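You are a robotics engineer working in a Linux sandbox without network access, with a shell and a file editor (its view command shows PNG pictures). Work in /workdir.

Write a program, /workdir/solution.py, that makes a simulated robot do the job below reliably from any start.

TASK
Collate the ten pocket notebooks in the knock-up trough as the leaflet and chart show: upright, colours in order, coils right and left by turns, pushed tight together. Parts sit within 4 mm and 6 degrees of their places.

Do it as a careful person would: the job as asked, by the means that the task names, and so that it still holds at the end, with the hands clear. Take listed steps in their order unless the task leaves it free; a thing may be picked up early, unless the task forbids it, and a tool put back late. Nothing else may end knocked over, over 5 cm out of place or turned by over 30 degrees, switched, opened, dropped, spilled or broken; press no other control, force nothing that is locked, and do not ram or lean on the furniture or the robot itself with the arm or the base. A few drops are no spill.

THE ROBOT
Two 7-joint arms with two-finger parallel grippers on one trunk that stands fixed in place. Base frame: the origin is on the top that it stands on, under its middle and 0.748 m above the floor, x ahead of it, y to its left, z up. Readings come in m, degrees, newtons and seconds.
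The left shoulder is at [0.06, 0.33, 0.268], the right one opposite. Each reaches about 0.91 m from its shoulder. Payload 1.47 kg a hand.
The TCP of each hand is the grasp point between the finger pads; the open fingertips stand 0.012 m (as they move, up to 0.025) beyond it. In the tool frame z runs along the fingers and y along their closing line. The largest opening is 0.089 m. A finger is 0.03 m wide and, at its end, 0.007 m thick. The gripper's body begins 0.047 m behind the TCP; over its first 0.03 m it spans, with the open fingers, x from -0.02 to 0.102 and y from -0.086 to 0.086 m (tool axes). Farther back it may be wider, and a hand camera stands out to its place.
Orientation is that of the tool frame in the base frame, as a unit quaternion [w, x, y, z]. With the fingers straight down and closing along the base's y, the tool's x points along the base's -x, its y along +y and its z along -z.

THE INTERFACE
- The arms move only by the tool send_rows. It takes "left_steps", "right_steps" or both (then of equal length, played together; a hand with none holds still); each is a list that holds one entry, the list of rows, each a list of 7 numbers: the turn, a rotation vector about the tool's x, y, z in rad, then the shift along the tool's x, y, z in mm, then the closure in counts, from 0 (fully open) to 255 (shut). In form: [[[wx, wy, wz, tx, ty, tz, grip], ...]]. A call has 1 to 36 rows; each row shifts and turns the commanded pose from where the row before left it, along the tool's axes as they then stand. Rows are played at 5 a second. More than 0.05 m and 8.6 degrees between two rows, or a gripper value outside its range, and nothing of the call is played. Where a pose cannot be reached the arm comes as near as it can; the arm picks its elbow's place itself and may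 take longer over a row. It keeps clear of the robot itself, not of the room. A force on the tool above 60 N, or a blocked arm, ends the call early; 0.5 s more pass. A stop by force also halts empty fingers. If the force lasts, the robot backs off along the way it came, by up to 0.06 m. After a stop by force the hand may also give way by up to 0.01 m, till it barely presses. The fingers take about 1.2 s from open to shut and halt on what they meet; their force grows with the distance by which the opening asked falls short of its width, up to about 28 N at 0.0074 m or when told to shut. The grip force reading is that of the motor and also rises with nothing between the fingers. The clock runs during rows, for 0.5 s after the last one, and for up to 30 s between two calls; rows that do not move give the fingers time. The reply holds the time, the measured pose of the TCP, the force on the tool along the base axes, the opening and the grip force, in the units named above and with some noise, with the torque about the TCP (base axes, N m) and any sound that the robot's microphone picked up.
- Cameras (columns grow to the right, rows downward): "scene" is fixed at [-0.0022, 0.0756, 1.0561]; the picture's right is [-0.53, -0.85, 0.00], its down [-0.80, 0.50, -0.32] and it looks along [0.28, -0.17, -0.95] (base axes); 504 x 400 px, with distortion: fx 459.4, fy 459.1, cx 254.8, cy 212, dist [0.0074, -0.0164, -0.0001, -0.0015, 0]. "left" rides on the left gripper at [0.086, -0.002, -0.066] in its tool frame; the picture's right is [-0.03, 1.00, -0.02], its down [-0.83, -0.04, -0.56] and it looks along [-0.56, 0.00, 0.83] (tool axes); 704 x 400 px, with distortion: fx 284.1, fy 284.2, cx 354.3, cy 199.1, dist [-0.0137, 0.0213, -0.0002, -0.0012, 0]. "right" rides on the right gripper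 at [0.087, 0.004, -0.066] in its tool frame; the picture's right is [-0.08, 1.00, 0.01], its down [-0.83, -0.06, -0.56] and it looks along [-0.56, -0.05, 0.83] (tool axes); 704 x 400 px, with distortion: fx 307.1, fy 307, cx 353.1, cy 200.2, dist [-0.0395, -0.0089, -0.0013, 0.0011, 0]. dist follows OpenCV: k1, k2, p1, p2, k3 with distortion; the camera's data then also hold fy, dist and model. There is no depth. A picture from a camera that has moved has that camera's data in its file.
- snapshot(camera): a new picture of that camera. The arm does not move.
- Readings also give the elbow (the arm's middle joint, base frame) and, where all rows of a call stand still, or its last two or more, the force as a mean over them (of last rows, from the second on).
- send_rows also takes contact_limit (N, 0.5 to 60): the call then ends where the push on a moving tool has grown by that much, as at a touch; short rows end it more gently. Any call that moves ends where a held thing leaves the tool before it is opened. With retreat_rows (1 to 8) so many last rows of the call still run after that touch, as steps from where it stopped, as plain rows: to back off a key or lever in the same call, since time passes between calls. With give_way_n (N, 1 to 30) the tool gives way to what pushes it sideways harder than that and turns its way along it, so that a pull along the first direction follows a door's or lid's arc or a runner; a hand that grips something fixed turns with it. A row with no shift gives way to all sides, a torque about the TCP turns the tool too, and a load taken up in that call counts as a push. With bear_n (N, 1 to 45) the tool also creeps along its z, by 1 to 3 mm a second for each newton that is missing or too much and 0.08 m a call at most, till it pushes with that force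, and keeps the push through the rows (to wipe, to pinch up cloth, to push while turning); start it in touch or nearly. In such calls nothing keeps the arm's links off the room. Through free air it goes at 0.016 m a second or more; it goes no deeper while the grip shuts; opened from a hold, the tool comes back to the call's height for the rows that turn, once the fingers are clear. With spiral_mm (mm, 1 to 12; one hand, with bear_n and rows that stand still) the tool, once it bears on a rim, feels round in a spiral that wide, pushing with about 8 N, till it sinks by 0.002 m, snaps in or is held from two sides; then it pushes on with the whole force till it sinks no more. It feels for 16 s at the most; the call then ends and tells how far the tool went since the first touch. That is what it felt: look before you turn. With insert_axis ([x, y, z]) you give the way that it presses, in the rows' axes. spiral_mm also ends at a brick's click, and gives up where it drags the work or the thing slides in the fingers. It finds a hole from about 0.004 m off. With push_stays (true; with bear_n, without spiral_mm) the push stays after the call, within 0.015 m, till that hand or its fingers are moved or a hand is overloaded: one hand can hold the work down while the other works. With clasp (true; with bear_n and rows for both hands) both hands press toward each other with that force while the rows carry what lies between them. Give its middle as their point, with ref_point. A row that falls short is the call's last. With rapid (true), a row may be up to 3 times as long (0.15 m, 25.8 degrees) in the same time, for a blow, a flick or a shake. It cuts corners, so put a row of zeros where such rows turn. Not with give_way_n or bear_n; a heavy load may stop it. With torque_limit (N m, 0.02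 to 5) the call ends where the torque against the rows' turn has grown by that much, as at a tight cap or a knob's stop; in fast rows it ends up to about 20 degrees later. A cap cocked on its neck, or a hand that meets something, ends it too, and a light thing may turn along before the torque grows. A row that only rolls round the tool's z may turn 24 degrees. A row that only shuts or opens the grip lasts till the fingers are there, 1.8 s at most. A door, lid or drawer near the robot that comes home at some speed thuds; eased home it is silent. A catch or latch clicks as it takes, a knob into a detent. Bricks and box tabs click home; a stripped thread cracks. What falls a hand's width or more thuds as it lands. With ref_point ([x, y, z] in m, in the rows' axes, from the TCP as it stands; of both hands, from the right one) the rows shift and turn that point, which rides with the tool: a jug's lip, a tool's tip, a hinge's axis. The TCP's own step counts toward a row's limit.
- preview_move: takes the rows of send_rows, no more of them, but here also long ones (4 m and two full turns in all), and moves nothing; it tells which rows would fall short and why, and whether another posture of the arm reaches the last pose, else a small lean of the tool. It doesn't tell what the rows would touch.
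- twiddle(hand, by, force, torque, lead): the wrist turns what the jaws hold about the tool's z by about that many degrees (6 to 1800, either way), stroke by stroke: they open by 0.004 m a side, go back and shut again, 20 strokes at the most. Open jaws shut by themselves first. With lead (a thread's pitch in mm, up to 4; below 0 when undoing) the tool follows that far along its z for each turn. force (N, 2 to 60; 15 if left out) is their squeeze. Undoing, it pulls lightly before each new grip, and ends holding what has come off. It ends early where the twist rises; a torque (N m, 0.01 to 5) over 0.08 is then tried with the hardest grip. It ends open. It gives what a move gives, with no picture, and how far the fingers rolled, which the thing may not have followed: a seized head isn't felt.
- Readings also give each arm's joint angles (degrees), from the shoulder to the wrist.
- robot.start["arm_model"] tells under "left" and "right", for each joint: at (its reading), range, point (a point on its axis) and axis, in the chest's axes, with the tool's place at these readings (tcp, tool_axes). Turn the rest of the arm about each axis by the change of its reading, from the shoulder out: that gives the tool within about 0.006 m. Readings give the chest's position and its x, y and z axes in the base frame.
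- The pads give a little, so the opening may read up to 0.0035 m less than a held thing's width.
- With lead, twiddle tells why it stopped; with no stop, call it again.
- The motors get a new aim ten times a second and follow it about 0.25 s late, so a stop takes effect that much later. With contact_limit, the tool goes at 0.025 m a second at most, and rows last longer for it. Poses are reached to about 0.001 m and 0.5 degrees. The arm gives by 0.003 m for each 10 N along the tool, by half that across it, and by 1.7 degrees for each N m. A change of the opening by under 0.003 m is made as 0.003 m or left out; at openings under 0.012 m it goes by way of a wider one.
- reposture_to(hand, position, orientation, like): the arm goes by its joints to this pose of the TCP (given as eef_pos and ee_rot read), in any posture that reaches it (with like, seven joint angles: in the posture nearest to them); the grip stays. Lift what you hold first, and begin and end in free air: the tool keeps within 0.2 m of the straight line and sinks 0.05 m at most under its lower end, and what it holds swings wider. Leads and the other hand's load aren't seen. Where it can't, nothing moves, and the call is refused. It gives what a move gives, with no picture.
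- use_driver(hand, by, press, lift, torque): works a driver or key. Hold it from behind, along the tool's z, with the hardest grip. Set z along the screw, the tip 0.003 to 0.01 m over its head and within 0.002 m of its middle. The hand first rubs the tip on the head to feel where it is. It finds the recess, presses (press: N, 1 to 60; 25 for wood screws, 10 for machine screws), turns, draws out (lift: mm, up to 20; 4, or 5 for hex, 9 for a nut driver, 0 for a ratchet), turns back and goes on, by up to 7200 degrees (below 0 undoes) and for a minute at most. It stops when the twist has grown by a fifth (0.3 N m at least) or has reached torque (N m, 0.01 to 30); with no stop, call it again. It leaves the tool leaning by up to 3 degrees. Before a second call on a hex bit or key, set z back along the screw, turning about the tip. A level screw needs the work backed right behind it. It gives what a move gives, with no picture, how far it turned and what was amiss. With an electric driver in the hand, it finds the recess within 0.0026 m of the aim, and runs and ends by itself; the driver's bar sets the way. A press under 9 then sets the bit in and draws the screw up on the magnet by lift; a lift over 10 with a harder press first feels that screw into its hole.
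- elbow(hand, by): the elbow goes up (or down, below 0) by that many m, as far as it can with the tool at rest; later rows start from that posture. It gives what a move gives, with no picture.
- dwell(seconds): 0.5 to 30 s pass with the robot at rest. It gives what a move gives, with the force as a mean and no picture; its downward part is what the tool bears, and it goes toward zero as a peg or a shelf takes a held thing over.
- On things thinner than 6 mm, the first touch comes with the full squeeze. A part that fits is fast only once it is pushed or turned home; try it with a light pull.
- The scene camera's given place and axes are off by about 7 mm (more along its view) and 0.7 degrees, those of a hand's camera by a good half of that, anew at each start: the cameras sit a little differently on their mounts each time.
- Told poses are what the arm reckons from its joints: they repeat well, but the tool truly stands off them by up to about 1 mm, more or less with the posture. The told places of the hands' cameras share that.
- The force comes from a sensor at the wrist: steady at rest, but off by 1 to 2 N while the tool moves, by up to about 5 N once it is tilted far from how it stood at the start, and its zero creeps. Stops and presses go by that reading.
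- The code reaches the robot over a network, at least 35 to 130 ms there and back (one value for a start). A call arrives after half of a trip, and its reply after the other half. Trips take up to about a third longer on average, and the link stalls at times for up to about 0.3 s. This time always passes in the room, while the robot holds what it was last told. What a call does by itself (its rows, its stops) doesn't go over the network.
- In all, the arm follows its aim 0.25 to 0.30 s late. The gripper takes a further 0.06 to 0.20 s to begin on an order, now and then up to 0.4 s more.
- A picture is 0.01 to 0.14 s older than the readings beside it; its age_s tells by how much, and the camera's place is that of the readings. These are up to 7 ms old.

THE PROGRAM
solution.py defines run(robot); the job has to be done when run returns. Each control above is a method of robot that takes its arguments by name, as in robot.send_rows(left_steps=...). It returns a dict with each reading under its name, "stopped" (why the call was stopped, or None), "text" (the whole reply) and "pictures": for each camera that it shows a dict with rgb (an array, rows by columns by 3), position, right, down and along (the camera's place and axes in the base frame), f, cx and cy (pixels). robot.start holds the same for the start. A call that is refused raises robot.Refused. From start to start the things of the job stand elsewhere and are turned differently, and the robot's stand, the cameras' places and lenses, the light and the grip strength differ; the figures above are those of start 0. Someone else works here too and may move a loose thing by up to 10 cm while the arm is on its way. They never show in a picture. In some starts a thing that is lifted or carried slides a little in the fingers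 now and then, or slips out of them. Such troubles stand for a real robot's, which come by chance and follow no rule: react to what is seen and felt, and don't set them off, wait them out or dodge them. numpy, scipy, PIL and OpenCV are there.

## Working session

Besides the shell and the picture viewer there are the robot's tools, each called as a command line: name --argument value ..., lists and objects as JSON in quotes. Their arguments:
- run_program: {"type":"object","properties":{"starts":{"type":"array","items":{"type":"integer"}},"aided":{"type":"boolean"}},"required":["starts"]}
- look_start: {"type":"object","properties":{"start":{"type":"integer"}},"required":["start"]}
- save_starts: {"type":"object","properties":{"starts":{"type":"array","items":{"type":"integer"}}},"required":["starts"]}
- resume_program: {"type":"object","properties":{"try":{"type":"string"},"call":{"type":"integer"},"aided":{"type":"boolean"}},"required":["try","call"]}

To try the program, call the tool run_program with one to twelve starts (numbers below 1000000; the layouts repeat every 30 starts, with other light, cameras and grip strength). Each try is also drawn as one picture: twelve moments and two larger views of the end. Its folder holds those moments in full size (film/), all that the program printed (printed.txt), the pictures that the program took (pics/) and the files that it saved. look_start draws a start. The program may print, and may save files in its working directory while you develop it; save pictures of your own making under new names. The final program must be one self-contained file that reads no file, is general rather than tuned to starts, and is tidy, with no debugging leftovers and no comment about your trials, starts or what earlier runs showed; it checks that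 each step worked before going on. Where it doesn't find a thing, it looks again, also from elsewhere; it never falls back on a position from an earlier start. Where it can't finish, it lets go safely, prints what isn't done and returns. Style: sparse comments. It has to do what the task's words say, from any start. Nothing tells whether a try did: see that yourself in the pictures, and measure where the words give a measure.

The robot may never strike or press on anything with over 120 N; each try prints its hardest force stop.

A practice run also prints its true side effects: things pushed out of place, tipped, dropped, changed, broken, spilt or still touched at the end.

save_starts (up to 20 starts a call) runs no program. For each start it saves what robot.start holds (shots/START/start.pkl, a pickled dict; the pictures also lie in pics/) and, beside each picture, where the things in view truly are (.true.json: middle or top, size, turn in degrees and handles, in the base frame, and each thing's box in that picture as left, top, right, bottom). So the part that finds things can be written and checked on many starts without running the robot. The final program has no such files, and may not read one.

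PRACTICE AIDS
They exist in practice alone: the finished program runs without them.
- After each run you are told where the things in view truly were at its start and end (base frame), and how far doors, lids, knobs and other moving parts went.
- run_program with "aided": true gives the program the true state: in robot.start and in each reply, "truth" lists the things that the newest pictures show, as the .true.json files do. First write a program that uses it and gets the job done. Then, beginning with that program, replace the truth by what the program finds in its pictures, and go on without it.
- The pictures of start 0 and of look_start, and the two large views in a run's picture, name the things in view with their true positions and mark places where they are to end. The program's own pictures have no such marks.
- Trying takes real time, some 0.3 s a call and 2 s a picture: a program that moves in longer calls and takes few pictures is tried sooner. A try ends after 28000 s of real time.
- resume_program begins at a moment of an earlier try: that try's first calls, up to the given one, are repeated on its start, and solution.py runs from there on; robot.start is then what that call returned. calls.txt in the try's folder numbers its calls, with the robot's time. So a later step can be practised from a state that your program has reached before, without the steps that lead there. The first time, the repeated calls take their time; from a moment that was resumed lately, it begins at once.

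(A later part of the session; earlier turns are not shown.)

```bash
cd /workdir && cat src/f_arm.py src/g_plan.py
```

```text
# ---------------------------------------------------------------- the arms

OPEN, SHUT = 0.0887, 0.0
PARKED = np.array([35.0, 0, 0, 25, 0, 115, 0])


class Mishap(Exception):
    """A step did not work; the job goes on after a new look."""


class Stuck(Exception):
    """The job cannot be finished."""


class Arm:
    """One arm. `book` is what it holds, and `grasp` the tool's pose in that notebook's frame."""

    def __init__(self, robot, side):
        self.robot, self.side = robot, side
        start, model = robot.start, robot.start["arm_model"][side]
        chest = frame(start["chest position"], np.transpose(start["chest axes"]))
        self.points, self.axes = apply(chest, model["point"]), unit(model["axis"] @ chest[:3, :3].T)
        self.zero = np.array(model["at"])
        self.limits = model["range"] + np.outer((8, 4, 8, 8, 8, 4, 8), (1, -1))
        self.flange = chest @ frame(model["tcp"], np.transpose(model["tool_axes"]))
        self.book = self.grasp = None
        self.asked, self.bumps = OPEN, 0
        self.read(start)
        self.came_from = self.joints
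        self.camera = inv(self.tool) @ camera_pose(start["pictures"][side])

    def read(self, reply):
        w, *xyz = reply[self.side + "_ee_rot"]
        self.tool = frame(reply[self.side + "_eef_pos"], Rotation.from_quat([*xyz, w]).as_matrix())
        self.joints = np.array(reply[self.side + "_joint angles"], float)
        self.opening = reply[self.side + "_opening"]
        self.force, self.torque = np.array([reply[self.side + "_ft_force"], reply[self.side + "_wrist_torque"]])

    def moment_about(self, point):
        return self.torque + np.cross(self.tool[:3, 3] - point, self.force)

    def chain(self, joints):
        """A point on each joint's axis, the axes and the tool's pose."""
        moved, points, axes = np.eye(4), [], []
        for point, axis, angle in zip(self.points, self.axes, joints - self.zero):
            points.append(apply(moved, point))
            axes.append(moved[:3, :3] @ axis)
            step = turn(axis, angle)
            step[:3, 3] = point - step[:3, :3] @ point
            moved = moved @ step
        return np.array(points), np.array(axes), moved @ self.flange

    def solve(self, tool, joints):
        """Joint angles near `joints`, the third one kept, that give this pose; or None."""
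        joints, used = np.array(joints, float), [0, 1, 3, 4, 5, 6]
        for _ in range(20):
            points, axes, now = self.chain(joints)
            error = np.r_[tool[:3, 3] - now[:3, 3], cv2.Rodrigues(tool[:3, :3] @ now[:3, :3].T)[0][:, 0]]
            if norm(error) < 0.0003:
                joints = (joints + 180) % 360 - 180
                return joints if np.all((self.limits[:, 0] < joints) & (joints < self.limits[:, 1])) else None
            slopes = np.hstack([np.cross(axes, now[:3, 3] - points), axes])[used]
            step = np.linalg.solve(slopes @ slopes.T + 1e-4 * np.eye(6), slopes @ error)
            joints[used] += np.degrees(step) / max(1, np.abs(step).max() / 0.5)
        return None

    def postures(self, tool):
        """Joint angles that give this pose, with the elbow upright first."""
        outward = tool[:3, 3] - 0.25 * tool[:3, 2] - self.points[0]
        heading = np.degrees(np.arctan2(outward[1], outward[0])) * self.axes[0, 2]
        for swivel in (0, 35, -35):
            seed = np.array([heading - swivel, -10, swivel, 115, 0, 70, 0])
            wrist = inv(self.chain(seed)[2]) @ tool
            roll = np.degrees(np.arctan2(wrist[1, 0] - wrist[0, 1], wrist[0, 0] + wrist[1, 1]))
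            seed[6] = roll * (self.axes[6] @ self.flange[:3, 2])
            joints = self.solve(tool, seed)
            if joints is not None:
                yield joints

    def pillar(self):
        return capsule(self.points[0] * (1, 1, 0), self.points[0], 0.05)

    def shoulder(self, joints):
        """The shoulder's housing and the upper arm, which leaves it with a crank to the side."""
        points, axes, _ = self.chain(joints)
        side, up = axes[1] * axes[0, 2], unit(points[2] - points[0])
        bends = points[0] + [-0.015 * side, 0.07 * side, 0.07 * side + 0.12 * up, 0.12 * up, 0.28 * up]
        return [capsule(a, b, 0.06) for a, b in zip(bends, bends[1:])]

    def limbs(self, joints):
        """Upper arm, forearm and wrist, each as two ends and a radius."""
        points, _, tool = self.chain(joints)
        shoulder, elbow, wrist = points[[0, 3, 5]]
        return [(shoulder, elbow, 0.08), (elbow, wrist, 0.065), (apply(tool, -0.25 * Z), apply(tool, -0.15 * Z), 0.05)]

    def boxes(self, joints, opening):
        tool = self.chain(joints)[2]
        return ([self.pillar()] + [capsule(*limb) for limb in self.limbs(joints)] + self.shoulder(joints)
                + body_boxes(tool) + finger_boxes(tool, opening))

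    def clearance(self, joints, boxes):
        """How far the limbs stay from the boxes."""
        limbs = self.limbs(joints)
        balls = np.vstack([np.linspace(a, b, 7) for a, b, _ in limbs])
        return clearance(balls, boxes, np.repeat([r for *_, r in limbs], 7))

    def rows(self, poses, step):
        counts = np.interp(self.asked, (0, 0.012, 0.0227, 0.0369, 0.054, OPEN), (255, 220, 190, 150, 100, 0))
        way = [self.tool]
        for pose in poses:
            way += between(way[-1], pose, step)
        changes = [difference(a, b) for a, b in zip(way, way[1:])]
        return [np.r_[spin, 1000 * shift].round(6).tolist() + [round(counts)] for shift, spin in changes]

    def follow(self, reply, may_touch=False):
        """Take in a move's reply; True if the move ended at a touch."""
        self.read(reply)
        stopped = reply["stopped"] or ""
        emptied = "left the tool" in stopped
        if self.book and self.asked == SHUT and (emptied or self.opening < 0.003):
            self.book.sure, self.book.fell, self.book = False, True, None
            raise Mishap("a notebook slipped out of the fingers")
        if stopped and not (may_touch or emptied):
            self.bumps += 1
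            raise (Mishap if self.bumps < 3 else Stuck)(stopped)
        return bool(stopped)

    def can_move(self, *poses):
        text = self.robot.preview_move(**{self.side + "_steps": [self.rows(poses, 0.04)[:36]]})["text"]
        return "every row is in reach" in text

    def move(self, *poses, step=0.04, **options):
        """Go through the poses in straight lines; True if the move ended at a touch."""
        rows = self.rows(poses, step)
        for i in range(0, len(rows), 36):
            reply = self.robot.send_rows(**{self.side + "_steps": [rows[i:i + 36]]}, **options)
            if self.follow(reply, "contact_limit" in options):
                return True
        return False

    def jaws(self, opening):
        if opening != self.asked:
            self.asked = opening
            self.move(self.tool)

    def let_go(self, opening):
        self.jaws(opening)
        book, self.book = self.book, None
        return book

    def swing(self, tool, joints, halvings=2):
        """Go to the pose by the joints, in parts if the robot refuses the whole; False if it refuses those."""
        *xyz, w = Rotation.from_matrix(tool[:3, :3]).as_quat().tolist()
        self.came_from = self.joints
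        try:
            halted = self.follow(self.robot.reposture_to(hand=self.side, position=tool[:3, 3].tolist(),
                                                         orientation=[w, *xyz], like=joints.tolist()))
        except self.robot.Refused:
            midway = (self.joints + joints) / 2
            return (halvings > 0 and self.swing(self.chain(midway)[2], midway, halvings - 1)
                    and self.swing(tool, joints, halvings - 1))
        return not halted or halvings > 0 and self.swing(tool, joints, halvings - 1)


# ---------------------------------------------------------------- planning moves

Grasp = collections.namedtuple("Grasp", "cost tool width opening")
MAST = Box("robot", np.eye(4), (-0.15, 0.03), (-0.035, 0.035), (0, 0.9))


def grasps_for(bench):
    """Ways to hold a notebook, best first: by the covers at its rim, or across its width."""
    book, grasps = bench.notebook(np.eye(4)), []
    rim = [(y, z) for y, z in lattice((-1, 0, 1), (-1, -0.5, 0, 0.5, 1)) if y or abs(z) == 1]
    for lean, flip in itertools.product(range(-165, 181, 15), (1, -1)):
        for (y, z), inset, opening in itertools.product(rim, (0.012, 0.003), (0.0227, 0.015)):
            pad = (0, y, z) * (book.half - inset)
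            tool = facing(pad, apply(turn(X, lean), -Z), flip * X) @ frame(-0.014 * Z)
            if book.distance(apply(tool, -0.022 * Z)) > 0:
                cost = abs(lean) / 45 + abs(y) + 1 - z + (inset < 0.01) + (opening < 0.02) / 2
                grasps.append(Grasp(cost, tool, bench.thick, opening))
        approach = apply(turn(Y, lean), -Z)
        for z, beyond in itertools.product(np.linspace(-50, 50, 11) * bench.mm, (0.008, -0.0018, -0.0028)):
            corner = z - 0.015 * np.sign(approach[2].round(2))
            square = abs(approach[0])
            if (square > 0.45 if beyond > 0 else square > 0.95 or 0.1 < square < 0.3) and abs(corner) < 47 * bench.mm:
                depth = np.sign(approach[0]) * (book.half[0] + beyond - 0.015 * abs(approach[2]))
                tool = facing((depth, 0, z), approach, flip * Y) @ frame(-fingertip(bench.wide - 0.002) * Z)
                cost = 4 + abs(approach[2]) + abs(z + 0.005) * 20 - 550 * min(beyond, 0)
                grasps.append(Grasp(cost, tool, bench.wide, min(OPEN, bench.wide + 0.012)))
    return sorted([g for g in grasps if clearance(apply(g.tool, hand_skin(g.opening)), [book]) > 0.0005],
                  key=lambda g: g.cost)


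class Notebook:
    """`sure` is False while it may lie elsewhere than at `pose`; `fell`, till it is set down again."""

    def __init__(self, pose, hues):
        self.pose, self.hues, self.sure, self.fell = pose, hues, True, False
        self.slot, self.misses, self.slides = pose, [], []

    @property
    def astray(self):
        return norm((self.pose - self.slot)[:3, 3]) > 0.01

    def has_failed(self, tool):
        changes = [difference(tool, miss) for miss in self.misses]
        return sum(norm(shift) < 0.015 and norm(spin) < 0.3 for shift, spin in changes) > 1


class Workplace:
    """What is known of the bench, and how the arms get about without touching it."""

    def __init__(self, robot):
        self.robot = robot
        self.right, self.left = Arm(robot, "right"), Arm(robot, "left")
        self.bench, self.books = None, []
        self.mount_error, self.white = np.eye(4), None

    def other(self, arm):
        return self.left if arm is self.right else self.right

    def things(self, *but):
        books = [self.bench.notebook(book.pose, book.hues) for book in self.books if book.sure and book not in but]
        return self.bench.fixtures + self.bench.room + books

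    def stands(self):
        return [MAST, self.right.pillar(), self.left.pillar()]

    def obstacles(self, arm, *but):
        other = self.other(arm)
        return self.things(arm.book, *but) + other.boxes(other.joints, other.opening) + [MAST]

    def hand_room(self, tool, opening, boxes):
        return clearance(apply(tool, hand_skin(round(opening, 3))), boxes)

    def load_room(self, pose, boxes):
        return clearance(self.bench.notebook(pose).skin(0.009), boxes)

    def room_at(self, arm, joints, boxes):
        tool = arm.chain(joints)[2]
        all_boxes = boxes + [arm.pillar()] + arm.shoulder(joints)
        load = self.load_room(tool @ inv(arm.grasp), all_boxes) if arm.book else 1
        return min(arm.clearance(joints, boxes), self.hand_room(tool, arm.opening, all_boxes), load)

    def swings_clear(self, arm, stops):
        boxes = self.obstacles(arm)
        margin = min(0.01, self.room_at(arm, stops[0], boxes) - 0.002)
        return all(self.room_at(arm, joints, boxes) > margin for a, b in zip(stops, stops[1:])
                   for joints in np.linspace(a, b, int(norm((b - a) * (3, 3, 3, 3, 2, 2, 1)) / 10) + 2)[1:])

    def go(self, arm, tool, joints):
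        """Swing to a pose through free air, if need be higher up and further out. False if there is no way."""
        def raised(joints):
            pose = arm.chain(joints)[2]
            outward = (pose[:3, 3] - arm.points[0]) * (1, 1, 0)
            higher = arm.solve(frame(0.1 * Z + max(0.24 - norm(outward), 0) * unit(outward)) @ pose, joints)
            return [] if higher is None else [higher]

        up, down = raised(arm.joints), raised(joints)
        turn_last = [np.r_[stop[:6], arm.joints[6]] for stop in down]
        turn_first = [np.r_[stop[:6], joints[6]] for stop in up]
        detours = ([], down, up, up + down, up + turn_last + down, up + turn_first + down,
                   [arm.came_from] + down, up + [PARKED] + down)
        clear = (stops for stops in detours if self.swings_clear(arm, [arm.joints, *stops, joints]))
        return any(all(arm.swing(arm.chain(stop)[2], stop) for stop in stops) and arm.swing(tool, joints)
                   for stops in itertools.islice(clear, 3))

    def set_jaws(self, arm, opening):
        """Open or shut the empty hand, further back if there is no room for that where it is."""
        boxes, sweep = self.things(), np.linspace(arm.asked, opening, 5)
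        for tool in (arm.tool @ frame(-back * Z) for back in (0, 0.03, 0.06, 0.09)):
            if min(self.hand_room(tool, width, boxes) for width in sweep) > 0.008:
                if norm(tool - arm.tool) > 0.01:
                    arm.move(tool, contact_limit=8)
                break
        arm.jaws(opening)

    def postures_along(self, arm, way, boxes):
        """Postures at the way's first pose from which the arm can follow the rest."""
        for first in arm.postures(way[0]):
            stops = [arm.solve(tool, first) for tool in way]
            if all(stop is not None and np.abs(stop - first).max() < 70 and arm.clearance(stop, boxes) > 0.012
                   for stop in stops):
                yield first

    def reaches(self, arm, way, boxes):
        return any(True for _ in self.postures_along(arm, way, boxes))

    def get_ready(self, arm, way):
        """Go to the way's first pose so that the rest can follow."""
        return any(self.go(arm, way[0], joints) and arm.can_move(*way[1:])
                   for joints in self.postures_along(arm, way, self.obstacles(arm)))

    def shut_hand_at(self, way):
        """The arm whose shut hand could be brought to the way's start, or None."""
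        for arm in (self.right, self.left):
            if self.reaches(arm, way, self.things()):
                self.park(self.other(arm))
                self.set_jaws(arm, SHUT)
                if self.get_ready(arm, way):
                    return arm
        return None

    def park(self, arm):
        tool = arm.chain(PARKED)[2]
        if norm(arm.tool - tool) > 0.05 and not (self.bench and self.go(arm, tool, PARKED)):
            arm.move(frame(max(0.3 - arm.tool[2, 3], 0) * Z) @ arm.tool)
            arm.swing(tool, PARKED)

    def snapshot(self):
        data = self.robot.snapshot(camera="right")["pictures"]["right"]
        if self.white is None:
            self.white = white_of(data)
        return Picture(data, camera_pose(data) @ inv(self.right.camera), self.right.opening,
                       self.mount_error, self.white)

    def look(self, eye, at, downs=(X, Y, -X, -Y)):
        """A list with the right hand's picture from `eye`, or an empty one. All in the bench's frame."""
        arm, options = self.right, []
        for down in downs:
            tool = self.bench.pose @ facing(eye, np.subtract(at, eye), down) @ inv(arm.camera)
            options += [(np.abs(joints - arm.joints).max() + 3 * abs(joints[2]) + 200 * tool[2, 2], tool, joints)
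                        for joints in arm.postures(tool)]
        for _, tool, joints in sorted(options, key=lambda option: option[0]):
            room = min(self.hand_room(tool, opening, self.obstacles(arm)) for opening in (OPEN, OPEN / 2, SHUT))
            if room > 0.012 and self.go(arm, tool, joints):
                arm.jaws(OPEN)
                return [self.snapshot()]
        return []

    def look_closely(self, book, count):
        """Pictures of where the notebook is thought to be, from sides that differ and show cover and coil."""
        to_bench, boxes, pictures = inv(self.bench.pose), self.things(book), []
        cover = apply(book.pose, lattice([0], (-30, 0, 30), range(-55, 56, 22)) * self.bench.mm)
        middle = book.pose[:3, 3]
        sides = np.array([apply(turn(Z, heading) @ turn(Y, tilt), Z)
                          for tilt in (15, 33, 50) for heading in range(0, 360, 30)])
        eyes = middle + 0.24 * sides
        seen = np.mean([np.min([box.hit(eye, cover - eye) for box in boxes], 0) > 0.99 for eye in eyes], 1)
        square = np.abs(sides @ book.pose[:3, :2])
        worth = (seen + 0.05) * np.clip(square[:, 0], 0.15, 0.65) * np.clip(square[:, 1], 0.25, 0.4)
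        worth /= 1 + norm(eyes - (self.right.tool @ self.right.camera)[:3, 3], axis=1)
        while len(pictures) < count and worth.max() > 0:
            best = worth.argmax()
            worth[best] = 0
            for picture in self.look(apply(to_bench, eyes[best]), apply(to_bench, middle)):
                pictures.append(picture)
                worth *= np.minimum(norm(sides - sides[best], axis=1), 0.9)
        return pictures
```

```bash
cd /workdir && cat src/h_job.py
```

```text
# ---------------------------------------------------------------- the job

OVERVIEWS = [((0.14, -0.04, 0.46), (0.38, -0.04, 0)), ((0.16, -0.14, 0.52), (0.38, -0.18, 0)),
             ((0.18, 0.04, 0.52), (0.38, 0.12, 0))]
SURVEY = [((-0.14, 0, 0.33), (0.05, 0, 0.05), [X]), ((0.03, 0.2, 0.33), (0, 0.04, 0.04), [-Y]),
          ((0, 0, 0.33), (0, -0.1, 0.05), [-Y]), ((0.04, 0, 0.34), (0, 0, 0.05), [-X]),
          ((0, -0.08, 0.32), (0, 0.11, 0.04), [Y])]
SURROUNDS = [((-0.08, y, 0.45), (x, 1.6 * y, 0)) for x, y in ((-0.25, -0.12), (0, -0.25), (-0.25, 0.12), (0, 0.2))]
MEETING_SPOTS = [(-0.13, 0, 0.22), (-0.06, 0, 0.3), (0, 0, 0.38)]
FREE_SPOTS = [(-0.19, y, 0) for y in (-0.08, 0.08, 0, -0.16, 0.16)] + [(0, y, 0) for y in (-0.36, 0.36)]
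DOWNWARDS = [-Z] + [apply(turn(Z, heading) @ turn(Y, 28), -Z) for heading in range(0, 360, 45)]
DRAGGING, PUSHING = {"bear_n": 8, "contact_limit": 22}, {"contact_limit": 12}
CHART_EYES = [(0.03, -0.08, 0.41), (0, -0.2, 0.46), (-0.03, 0, 0.42), (0.08, -0.22, 0.5)]


class Job(Workplace):
    def __init__(self, robot):
        super().__init__(robot)
        self.chart, self.pack, self.grasps = None, [], []

    def find_bench(self):
        arm = self.right
        for eye, at in OVERVIEWS:
            tool = facing(eye, np.subtract(at, eye), X) @ inv(arm.camera)
            if not any(arm.swing(tool, joints) for joints in arm.postures(tool)):
                continue
            pictures = [self.snapshot()]
            bench, _, _, support = fit_bench(pictures, guess_bench(pictures[0]), (8, 6, 4, 4))
            if support < 0.6:
                continue
            self.bench = bench
            pictures += sum((self.look(*view) for view in SURVEY), [])
            self.bench, self.mount_error, leans, support = fit_bench(pictures, bench, (12, 8, 6, 4, 4, 3, 2, 2))
            if support > 0.7 and len(pictures) > 2:
                self.grasps = grasps_for(self.bench)
                return pictures, leans
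        raise Stuck("the racks and the trough were not found")

    def survey(self):
        self.park(self.left)
        pictures, leans = self.find_bench()
        self.books = [Notebook(self.bench.slot(slot, lean), None) for slot, lean in enumerate(leans)]
        charts = (read_chart(picture, self.bench) for eye in CHART_EYES
                  for picture in self.look(eye, (0.27, -0.225, 0.215), [Z]))
        self.chart = next(filter(None, charts), None)
        if not self.chart:
            raise Stuck("the chart could not be read")
        mismatch = []
        for book in self.books:
            if coil_evidence(pictures, self.bench, book.pose, self.things(book)) < 0:
                book.pose = book.pose @ turn(Z, 180)
            mismatch.append(hue_mismatch(pictures, self.bench, book.pose, self.things(book), self.chart))
        for slot, index in zip(*linear_sum_assignment(np.square(mismatch))):
            book, lean = self.books[slot], leans[slot]
            book.hues = self.chart[index].hues
            # Grasped nearly upright, a notebook does not bind in its slot.
            book.pose = self.bench.slot(slot, lean / 3) @ inv(self.bench.slot(slot, lean)) @ book.pose

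    def place(self, index, **options):
        return self.bench.place(index, self.chart[index].coil_side, **options)

    def way_down(self, grasp):
        """The tool's way into the trough, leaning off the pack to leave room for a finger."""
        seat = self.place(len(self.pack), lean=8, gap=0.003)
        return [seat @ frame(height * Z) @ grasp for height in (self.bench.high + 0.025, 0.075, 0)]

    def can_insert(self, arm, book, grasp):
        way, boxes = self.way_down(grasp), self.things(book)
        loose = [self.bench.notebook(other.pose) for other in self.books if other not in self.pack + [book]]
        return (abs(grasp[0, 1]) > 0.9 and self.hand_room(way[-1], self.bench.thick, boxes) > 0.002
                and self.load_room(way[-1] @ inv(grasp), loose) > 0.002
                and self.reaches(arm, way, boxes + [MAST]))

    def way_in(self, tool, grasp, boxes, book):
        """The empty hand's way from free air to a grasp, or None."""
        if min(self.hand_room(tool, opening, boxes) for opening in (grasp.opening, grasp.width)) < 0.001:
            return None
        boxes, way = boxes + [self.bench.notebook(book.pose)], [tool]
        for step in range(14):
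            way.append(frame(0.015 * unit((step > 2) * Z - tool[:3, 2])) @ way[-1])
            room = self.hand_room(way[-1], grasp.opening, boxes)
            if room < 0.001:
                return None
            if room > 0.02 and step > 2:
                return [way[-1], way[3], tool]
        return None

    def height_of(self, pose):
        """How far a notebook's lowest corner is above the racks' plates."""
        return apply(inv(self.bench.pose), self.bench.notebook(pose).skin(1))[:, 2].min()

    def way_up(self, tool, grasp, boxes, book):
        """The way on which a grasped notebook comes free and rises above all else, or None."""
        at_rest = min(self.load_room(book.pose, boxes), 0)
        back, front = -tool[:3, 2], -self.bench.pose[:3, 0]
        directions = unit([Z, Z + back, back, Z + front, Z + 2 * front])
        for out in np.vstack([length * directions for length in (0.045, 0.025, 0.07)]):
            top = out + max(self.bench.high + 0.025 - self.height_of(book.pose) - out[2], 0.01) * Z
            shifts = map(frame, [*np.linspace(0, out, 5)[1:], *np.linspace(out, top, 7)[1:]])
            if all(self.hand_room(shift @ tool, grasp.width, boxes) > 0.001
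                   and self.load_room(shift @ book.pose, boxes) > at_rest - 0.002 for shift in shifts):
                return [frame(out) @ tool, frame(top) @ tool]
        return None

    def pick_plans(self, book):
        """Arm, grasp, way in and way up for each grasp that looks possible; first those that suit the trough."""
        boxes, others = self.things(book) + self.stands(), []

        @functools.lru_cache(None)
        def ways(index):
            grasp = self.grasps[index]
            tool = book.pose @ grasp.tool
            way_in = tool[2, 2] < 0.1 and not book.has_failed(tool) and self.way_in(tool, grasp, boxes, book)
            return grasp, way_in, way_in and self.way_up(tool, grasp, boxes, book)

        for arm, index in sorted(itertools.product((self.right, self.left), range(len(self.grasps))),
                                 key=lambda pair: self.grasps[pair[1]].cost + 0.45 * (pair[0] is self.left)):
            grasp, way_in, way_up = ways(index)
            if way_up and self.reaches(arm, way_in + way_up, self.things(book)):
                if self.can_insert(arm, book, grasp.tool):
                    yield arm, grasp, way_in, way_up
                else:
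                    others.append((arm, grasp, way_in, way_up))
        yield from others

    def pick(self, book):
        """Take the notebook and lift it; False if no grasp is within reach."""
        for arm, grasp, way_in, way_up in self.pick_plans(book):
            self.park(self.other(arm))
            self.set_jaws(arm, grasp.opening)
            if self.get_ready(arm, way_in + way_up):
                unloaded = self.grip(arm, book, grasp, way_in)
                if arm.book and self.lift(arm, way_up, unloaded):
                    return True
                arm.let_go(grasp.opening)
                book.misses.append(way_in[2])
                book.sure = False
                arm.move(arm.tool @ frame(-0.04 * Z), way_in[0], step=0.015)
                raise Mishap("a notebook could not be taken up")
        return False

    def grip(self, arm, book, grasp, way):
        """Shut the fingers on the notebook, which becomes the arm's if they meet it. Gives the force before."""
        arm.move(way[1])
        unloaded = arm.force
        arm.move(way[2], contact_limit=8)
        if norm(difference(way[2], arm.tool)[0]) < 0.004:
            arm.jaws(SHUT)
            if -0.005 < arm.opening - grasp.width < 0.0035:
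                arm.book, arm.grasp = book, grasp.tool
        return unloaded

    def lift(self, arm, way, unloaded):
        """Draw the notebook out, giving way sideways wherever it binds; False if it will not come."""
        goal, along = way[0], unit((way[0] - arm.tool)[:3, 3])
        for _ in range(4):
            push = arm.force - unloaded
            aside = frame(np.clip(0.0007 * (push - push @ along * along), -0.002, 0.002))
            goal = aside @ goal
            if not arm.move(aside @ arm.tool, goal, contact_limit=8):
                arm.move(way[1])
                return True
        return False

    def routes(self, book, boxes):
        """Ways over the table, as rows of shifts: straight ones, and down the lane between trough and rack."""
        def is_free(shift):
            x, y, _ = apply(inv(self.bench.pose), book.pose[:3, 3] + shift)
            inward = shift @ (self.bench.pose - book.pose)[:3, 3] > 0
            on_table = inward or x > -0.26 and abs(y) < 0.38
            return on_table and clearance(core + shift, boxes) > 0

        core = apply(book.pose, lattice([0], np.linspace(-37, 37, 19), np.linspace(-59, 59, 30)) * self.bench.mm)
        lines = [np.outer(np.arange(0.01, 0.3, 0.01), -(self.bench.pose @ turn(Z, heading))[:3, 0])
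                 for heading in range(0, 360, 15)]
        y = apply(inv(self.bench.pose), book.pose[:3, 3])[1]
        aside = (np.copysign(LANE_Y, y) - y) * self.bench.pose[:3, 1]
        lane = [*np.linspace(0, aside, int(norm(aside) / 0.01) + 2)[1:], *aside + lines[0]]
        return [list(itertools.takewhile(is_free, route)) for route in [lane, *lines]]

    def openness(self, pose, boxes):
        """How much room a notebook has about it, less the way that is left to the open table."""
        cover = apply(pose, lattice([0], (-40, 0, 40), range(-60, 61, 20)) * self.bench.mm) * (1, 1, 0)
        shadow = np.vstack([cover + (self.bench.pose[2, 3] + z) * Z for z in (-0.005, 0.05)])
        room = np.minimum(np.min([box.distance(shadow) for box in boxes], 0), 0.035)
        x, y, _ = apply(inv(self.bench.pose), pose[:3, 3])
        to_front = max(x + 0.15, 0) + np.clip(60 * (x + 0.15), 0, 3) * abs(abs(y) - LANE_Y)
        return room.mean() + room.min() - 0.5 * min(to_front, 3 * max(0.31 - abs(y), 0))

    def presses(self, book):
        """Poses of the shut hand on the upper cover, if that is level enough to be dragged by."""
        upper, axes = np.sign(book.pose[2, 0]), self.bench.pose[:3, :3]
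        normal = upper * book.pose[:3, 0]
        spots = apply(book.pose, lattice([4 * upper], (0, -20, 20), (0, -25, 25, -48, 48)) * self.bench.mm)
        return [facing(spot, down, axes[:, 0]) @ turn(Z, roll) @ frame(-fingertip(SHUT) * Z)
                for spot in sorted(spots, key=lambda spot: spot[2] + norm(spot - book.pose[:3, 3]) / 3)
                for down in [unit(-Z - normal), *DOWNWARDS @ axes.T] if down @ normal < -0.8 and normal[2] > 0.6
                for roll in range(0, 360, 30)]

    def pushes(self, book, shift):
        """Poses of the shut hand just behind the notebook."""
        ahead, body = unit(shift), [self.bench.notebook(book.pose)]
        downs = DOWNWARDS @ self.bench.pose[:3, :3].T
        for aside, rise, down, roll in itertools.product((0, 0.02, -0.02), (-0.01, 0.01, 0.03), downs,
                                                         (0, 180, 90, 270)):
            tip = book.pose[:3, 3] + aside * np.cross(Z, ahead) + rise * Z - 0.16 * ahead
            tool = facing(tip, down, ahead) @ turn(Z, roll) @ frame(-fingertip(SHUT) * Z)
            tool = frame(max(0.003 - self.hand_room(tool, SHUT, [self.bench.table]), 0) * Z) @ tool
            for _ in range(8):
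                tool = frame((self.hand_room(tool, SHUT, body) - 0.005) * ahead) @ tool
            if self.hand_room(frame(0.011 * ahead) @ tool, SHUT, body) < -0.002:
                yield tool

    def slide(self, book):
        """Drag or push a notebook that offers no grasp out from where it lies; False if neither can be done."""
        boxes = [box for box in self.things(book) + self.stands() if box is not self.bench.table]
        routes = self.routes(book, boxes)

        def can_land(tool):
            above = [tool @ frame(-back * Z) for back in (0.02, 0.04, 0.07)]
            return self.hand_room(tool, SHUT, boxes) > 0.003 and all(
                self.hand_room(pose, SHUT, boxes + [self.bench.notebook(book.pose)]) > 0.003 for pose in above)

        @functools.lru_cache(None)
        def touches(index):
            return list(filter(can_land, self.presses(book) if index is None else self.pushes(book, routes[index][-1])))

        def is_new(pressing, shift):
            return not any(norm(spot - book.pose[:3, 3]) < 0.015 and pressed == pressing and way @ unit(shift) > 0.9
                           for spot, pressed, way in book.slides)

        # A push is surer than a drag, which depends on the pads' grip, but it cannot go round a corner.
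        options = [(self.openness(frame(shift) @ book.pose, boxes) - 0.05 * norm(shift) - 0.01 * pressing,
                    pressing, index, length)
                   for index, route in enumerate(routes) for length, shift in enumerate(route[1:], 2)
                   for pressing in (True, False) if (pressing or index) and is_new(pressing, shift)]
        for _, pressing, index, length in sorted(options, reverse=True):
            shifts = routes[index][:length]
            for tool in touches(None if pressing else index):
                sink = pressing * (apply(tool, fingertip(SHUT) * Z)[2] - self.bench.pose[2, 3] - 0.002) * Z
                if any(self.hand_room(frame(shift - min(norm(shift) / 0.06, 1) * sink) @ tool, SHUT, boxes) < 0.002
                       for shift in shifts[::-1]):
                    continue
                way = [tool @ frame(-0.07 * Z), tool @ frame(0.008 * pressing * Z), frame(shifts[-1]) @ tool]
                arm = self.shut_hand_at(way)
                if arm:
                    log("drag", pressing, index, self.bench.pose[:3, :3].T @ shifts[-1] * 1000)
                    book.slides.append((book.pose[:3, 3], pressing, unit(shifts[-1])))
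                    book.pose, book.sure = frame(shifts[-1]) @ book.pose, False
                    arm.move(way[1], contact_limit=3)
                    arm.move(*[frame(shift) @ arm.tool for shift in shifts], step=0.006,
                             **DRAGGING if pressing else PUSHING)
                    arm.move(frame(-0.003 * unit(shifts[-1])) @ arm.tool @ frame(-0.07 * Z), contact_limit=15)
                    return True
        return False

    def lower(self, arm, way):
        """Lower the held notebook between the trough's walls, stepping away from one that it meets."""
        inward, across, _ = self.bench.trough[:3, :3].T
        up = unit(way[0][:3, 3] - way[2][:3, 3])
        floor = apply(self.place(len(self.pack)), -self.bench.high / 2 * Z)
        arm.move(way[1])
        at_rest, aside, step = arm.moment_about(floor), 0.0, 0.0
        for _ in range(9):
            arm.move(frame(aside * across - 0.005 * up) @ way[2], contact_limit=4)
            height = (arm.tool - way[2])[:3, 3] @ up
            if height < 26 * self.bench.mm:
                return True
            arm.move(frame(-0.0015 * up) @ arm.tool)
            wall = np.sign((arm.moment_about(floor) - at_rest) @ inward)
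            step = -wall * (0.002 if step * wall > 0 else 0.004)
            aside += step
            arm.move(frame(0.006 * up) @ arm.tool, frame(aside * across + (height + 0.005) * up) @ way[2])
        arm.move(way[1], way[0])
        return False

    def insert(self, arm):
        """Stand the held notebook against the pack; False if it will not go in."""
        way = self.way_down(arm.grasp)
        self.park(self.other(arm))
        if not (self.can_insert(arm, arm.book, arm.grasp) and self.get_ready(arm, way) and self.lower(arm, way)):
            return False
        arm.book.pose = self.place(len(self.pack))
        arm.move(frame(self.bench.trough[:3, :3] @ (0.004, 0, 0.001)) @ arm.tool, step=0.002)
        book = arm.let_go(0.015)
        book.sure = book.fell = False
        arm.move(arm.tool @ frame(-0.04 * Z), step=0.008)
        arm.move(frame(0.05 * Z) @ arm.tool)
        self.locate(book, views=1)
        return True

    def meetings(self, giver, grasp):
        """Poses for the held notebook at which the two hands come from their own sides and from above."""
        given, taken = giver.grasp[:3, 2], grasp.tool[:3, 2]
        hands = facing((0, 0, 0), given - taken, given + taken + X / 99)
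        for spot, forward, heading, slope in itertools.product(MEETING_SPOTS, (15, 50), (0, 25, -25), (0, 25, -25)):
            level = facing((0, 0, 0), Y if giver is self.right else -Y, -Z)
            yield (frame(apply(self.bench.pose, spot)) @ turn(Z, heading) @ turn(X, slope) @ turn(Y, -forward)
                   @ level @ inv(hands))

    def hand_over(self, giver):
        """Pass the notebook to the other hand, for a grasp that suits the trough better."""
        taker, book = self.other(giver), giver.book
        hand, boxes = finger_boxes(giver.grasp, giver.opening) + body_boxes(giver.grasp), self.things(book) + [MAST]
        grasps = (grasp for grasp in self.grasps if self.hand_room(grasp.tool, grasp.opening, hand) > 0.015)
        grasps = sorted(itertools.islice(grasps, 12), key=lambda grasp: not self.can_insert(taker, book, grasp.tool))
        for poses in zip(*[self.meetings(giver, grasp) for grasp in grasps[:4]]):
            for grasp, pose in zip(grasps, poses):
                way_in = [pose @ grasp.tool @ frame(-back * Z) for back in (0.07, 0.04, 0)]
                way_out = [pose @ giver.grasp @ frame(-back * Z) for back in (0, 0.07)]
                joints = next((joints for joints in self.postures_along(giver, way_out, boxes)
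                               if self.reaches(taker, way_in, boxes + giver.boxes(joints, giver.opening))), None)
                if joints is None or self.hand_room(way_in[0], grasp.opening, boxes) < 0.015:
                    continue
                self.park(taker)
                if not (self.go(giver, way_out[0], joints) and giver.can_move(way_out[1])):
                    continue
                book.pose = pose
                taker.jaws(grasp.opening)
                if self.get_ready(taker, way_in):
                    self.grip(taker, book, grasp, way_in)
                    if not taker.book:
                        taker.jaws(grasp.opening)
                        taker.move(way_in[0], step=0.012)
                        return False
                    giver.let_go(min(giver.opening + 0.016, OPEN))
                    giver.move(way_out[1], step=0.012)
                    return True
        return False

    def lay_down(self, arm):
        """Set the held notebook on the free table before the bench, leaning so that it lies down."""
        self.park(self.other(arm))
        boxes = self.obstacles(arm)
        spots = sorted(FREE_SPOTS, key=lambda spot: -clearance(apply(self.bench.pose, [spot]), self.stands(), 0.1))
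        for spot, tilt, heading, end in itertools.product(spots, (90, 65, 40, 15), range(0, 360, 45), range(4)):
            pose = self.bench.pose @ frame(spot) @ turn(Z, heading) @ turn(Y, tilt) @ turn(X, 90 * end)
            if (pose @ arm.grasp)[2, 2] > (pose @ turn(Z, 180) @ arm.grasp)[2, 2]:
                pose = pose @ turn(Z, 180)
            drop = self.height_of(pose) + 10 * self.bench.mm
            way = [frame((height - drop) * Z) @ pose @ arm.grasp for height in (0.12, 0.03, -0.003)]
            if (way[0][2, 2] < -0.6 and self.hand_room(way[2], OPEN, boxes) > -0.004
                    and self.load_room(way[1] @ inv(arm.grasp), boxes) > 0.02 and self.get_ready(arm, way)):
                arm.move(way[1])
                arm.move(way[2], contact_limit=4)
                break
        else:
            arm.move(frame(-0.3 * Z) @ arm.tool, contact_limit=4)
        book = arm.let_go(min(arm.opening + 0.03, OPEN))
        book.pose, book.sure = arm.tool @ inv(arm.grasp), False
        arm.move(arm.tool @ frame(-0.05 * Z), step=0.01)

    def locate(self, book, views=3):
        """Look for the notebook where it is thought to be, then all about, till close views confirm it."""
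        self.park(self.left)
        pictures, boxes, overviews = [], self.things(book), iter((SURVEY, SURROUNDS))
        for count in (views, 3, 3, 3, 3):
            pictures += self.look_closely(book, count)
            expected = book.pose
            book.pose, seen = Search(pictures, self.bench, book.hues, boxes).find(expected)
            if seen and norm((book.pose - expected)[:3, 3]) < 0.0035 * count:
                book.sure = True
                log("located", self.books.index(book))
                return
            if not seen:
                pictures += sum((self.look(*view) for view in next(overviews, [])), [])
                for picture in pictures:
                    fit_camera(picture, self.bench, boxes)
                book.pose, _ = Search(pictures, self.bench, book.hues, boxes).find(expected)
        raise Stuck("a notebook that slipped away was not found")

    def is_near(self, book, index, shifts, degrees):
        shift, spin = difference(self.place(index), book.pose)
        return np.all(np.abs(shift) < shifts) and np.degrees(norm(spin)) < degrees

    def fetch(self):
        """Count the next notebook into the pack if it stands there, else take it up."""
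        index = len(self.pack)
        wanted = [book for book in self.books if book not in self.pack
                  and hue_gap(book.hues, self.chart[index].hues).max() < 8]
        for book in sorted(wanted, key=lambda book: not book.astray):
            if (book.fell or not self.is_near(book, index, (0.02, 0.005, 0.0045), 20)) and self.pick(book):
                return
            if self.is_near(book, index, (0.02, 0.005, 0.008), 20):
                loose = not self.is_near(book, index, (0.003, 0.005, 0.008), 4)
                log("placed", index, np.concatenate(difference(self.place(index), book.pose)) * 1000)
                book.pose = self.place(index)
                self.pack.append(book)
                if loose:
                    self.push_tight()
                return
            if book.astray and len(book.slides) < 12 and self.slide(book):
                return
        raise Stuck("the next notebook cannot be grasped")

    def push_tight(self):
        """Press on the front cover with the shut fingers; True if the pack then feels tight."""
        trough = self.bench.trough
        spot = (-len(self.pack) * self.bench.thick, 0, 0.4 * self.bench.high)
        for lean, closing in itertools.product((40, 50), (X, -X, Y, -Y)):
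            tool = trough @ facing(spot, apply(turn(Y, -lean), -Z), closing) @ frame(-fingertip(SHUT) * Z)
            overlap = apply(inv(trough) @ tool, hand_skin(SHUT))[:, 0].max() - spot[0]
            way = [frame(trough[:3, :3] @ (x - overlap, 0, z)) @ tool
                   for x, z in ((-0.02, 0.08), (-0.02, 0), (0.008, 0))]
            room = min(self.hand_room(pose, SHUT, self.things(self.pack[-1]) + self.stands()) for pose in way[:2])
            arm = room > 0.003 and self.shut_hand_at(way)
            if arm:
                touched = arm.move(way[1], way[2], step=0.004, contact_limit=6)
                slack = (way[2] - arm.tool)[:3, 3] @ trough[:3, 0] - 0.008
                log("push", lean, closing, touched, slack)
                arm.move(way[1], way[0], step=0.015)
                return touched and slack < 0.003
        return False

    def close_up(self):
        """Push the full pack tight, and look whether its front notebook then stands in its place."""
        front = self.pack[-1]
        for views in (1, 3, 3):
            tight = self.push_tight()
            self.locate(front, views)
            if tight and self.is_near(front, len(self.pack) - 1, 0.004, 6):
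                return
        raise Stuck("the pack does not close up")

    def step(self):
        """Do what is due next; True once the job is done."""
        holder = next((arm for arm in (self.right, self.left) if arm.book), None)
        lost = next((book for book in self.books if not book.sure), None)
        if not self.chart:
            self.survey()
        elif holder:
            if not (self.insert(holder) or self.hand_over(holder)):
                self.lay_down(holder)
        elif lost:
            self.locate(lost)
        elif len(self.pack) < len(self.chart):
            self.fetch()
        else:
            self.close_up()
            return True
        return False

    def collate(self):
        for _ in range(90):
            try:
                if self.step():
                    return
            except Mishap as mishap:
                print(f"Looking again: {mishap}")
        raise Stuck("too much went wrong")

    def withdraw(self):
        for arm in sorted((self.right, self.left), key=lambda arm: arm.book is not None):
            with contextlib.suppress(Mishap, Stuck, self.robot.Refused):
                if arm.book:
                    self.lay_down(arm)
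            with contextlib.suppress(Mishap, Stuck, self.robot.Refused):
                self.park(arm)


def run(robot):
    job = Job(robot)
    try:
        job.collate()
    except (Stuck, robot.Refused) as reason:
        print(f"Not done: {reason}; {len(job.pack)} of 10 notebooks are in the pack.")
    job.withdraw()
```

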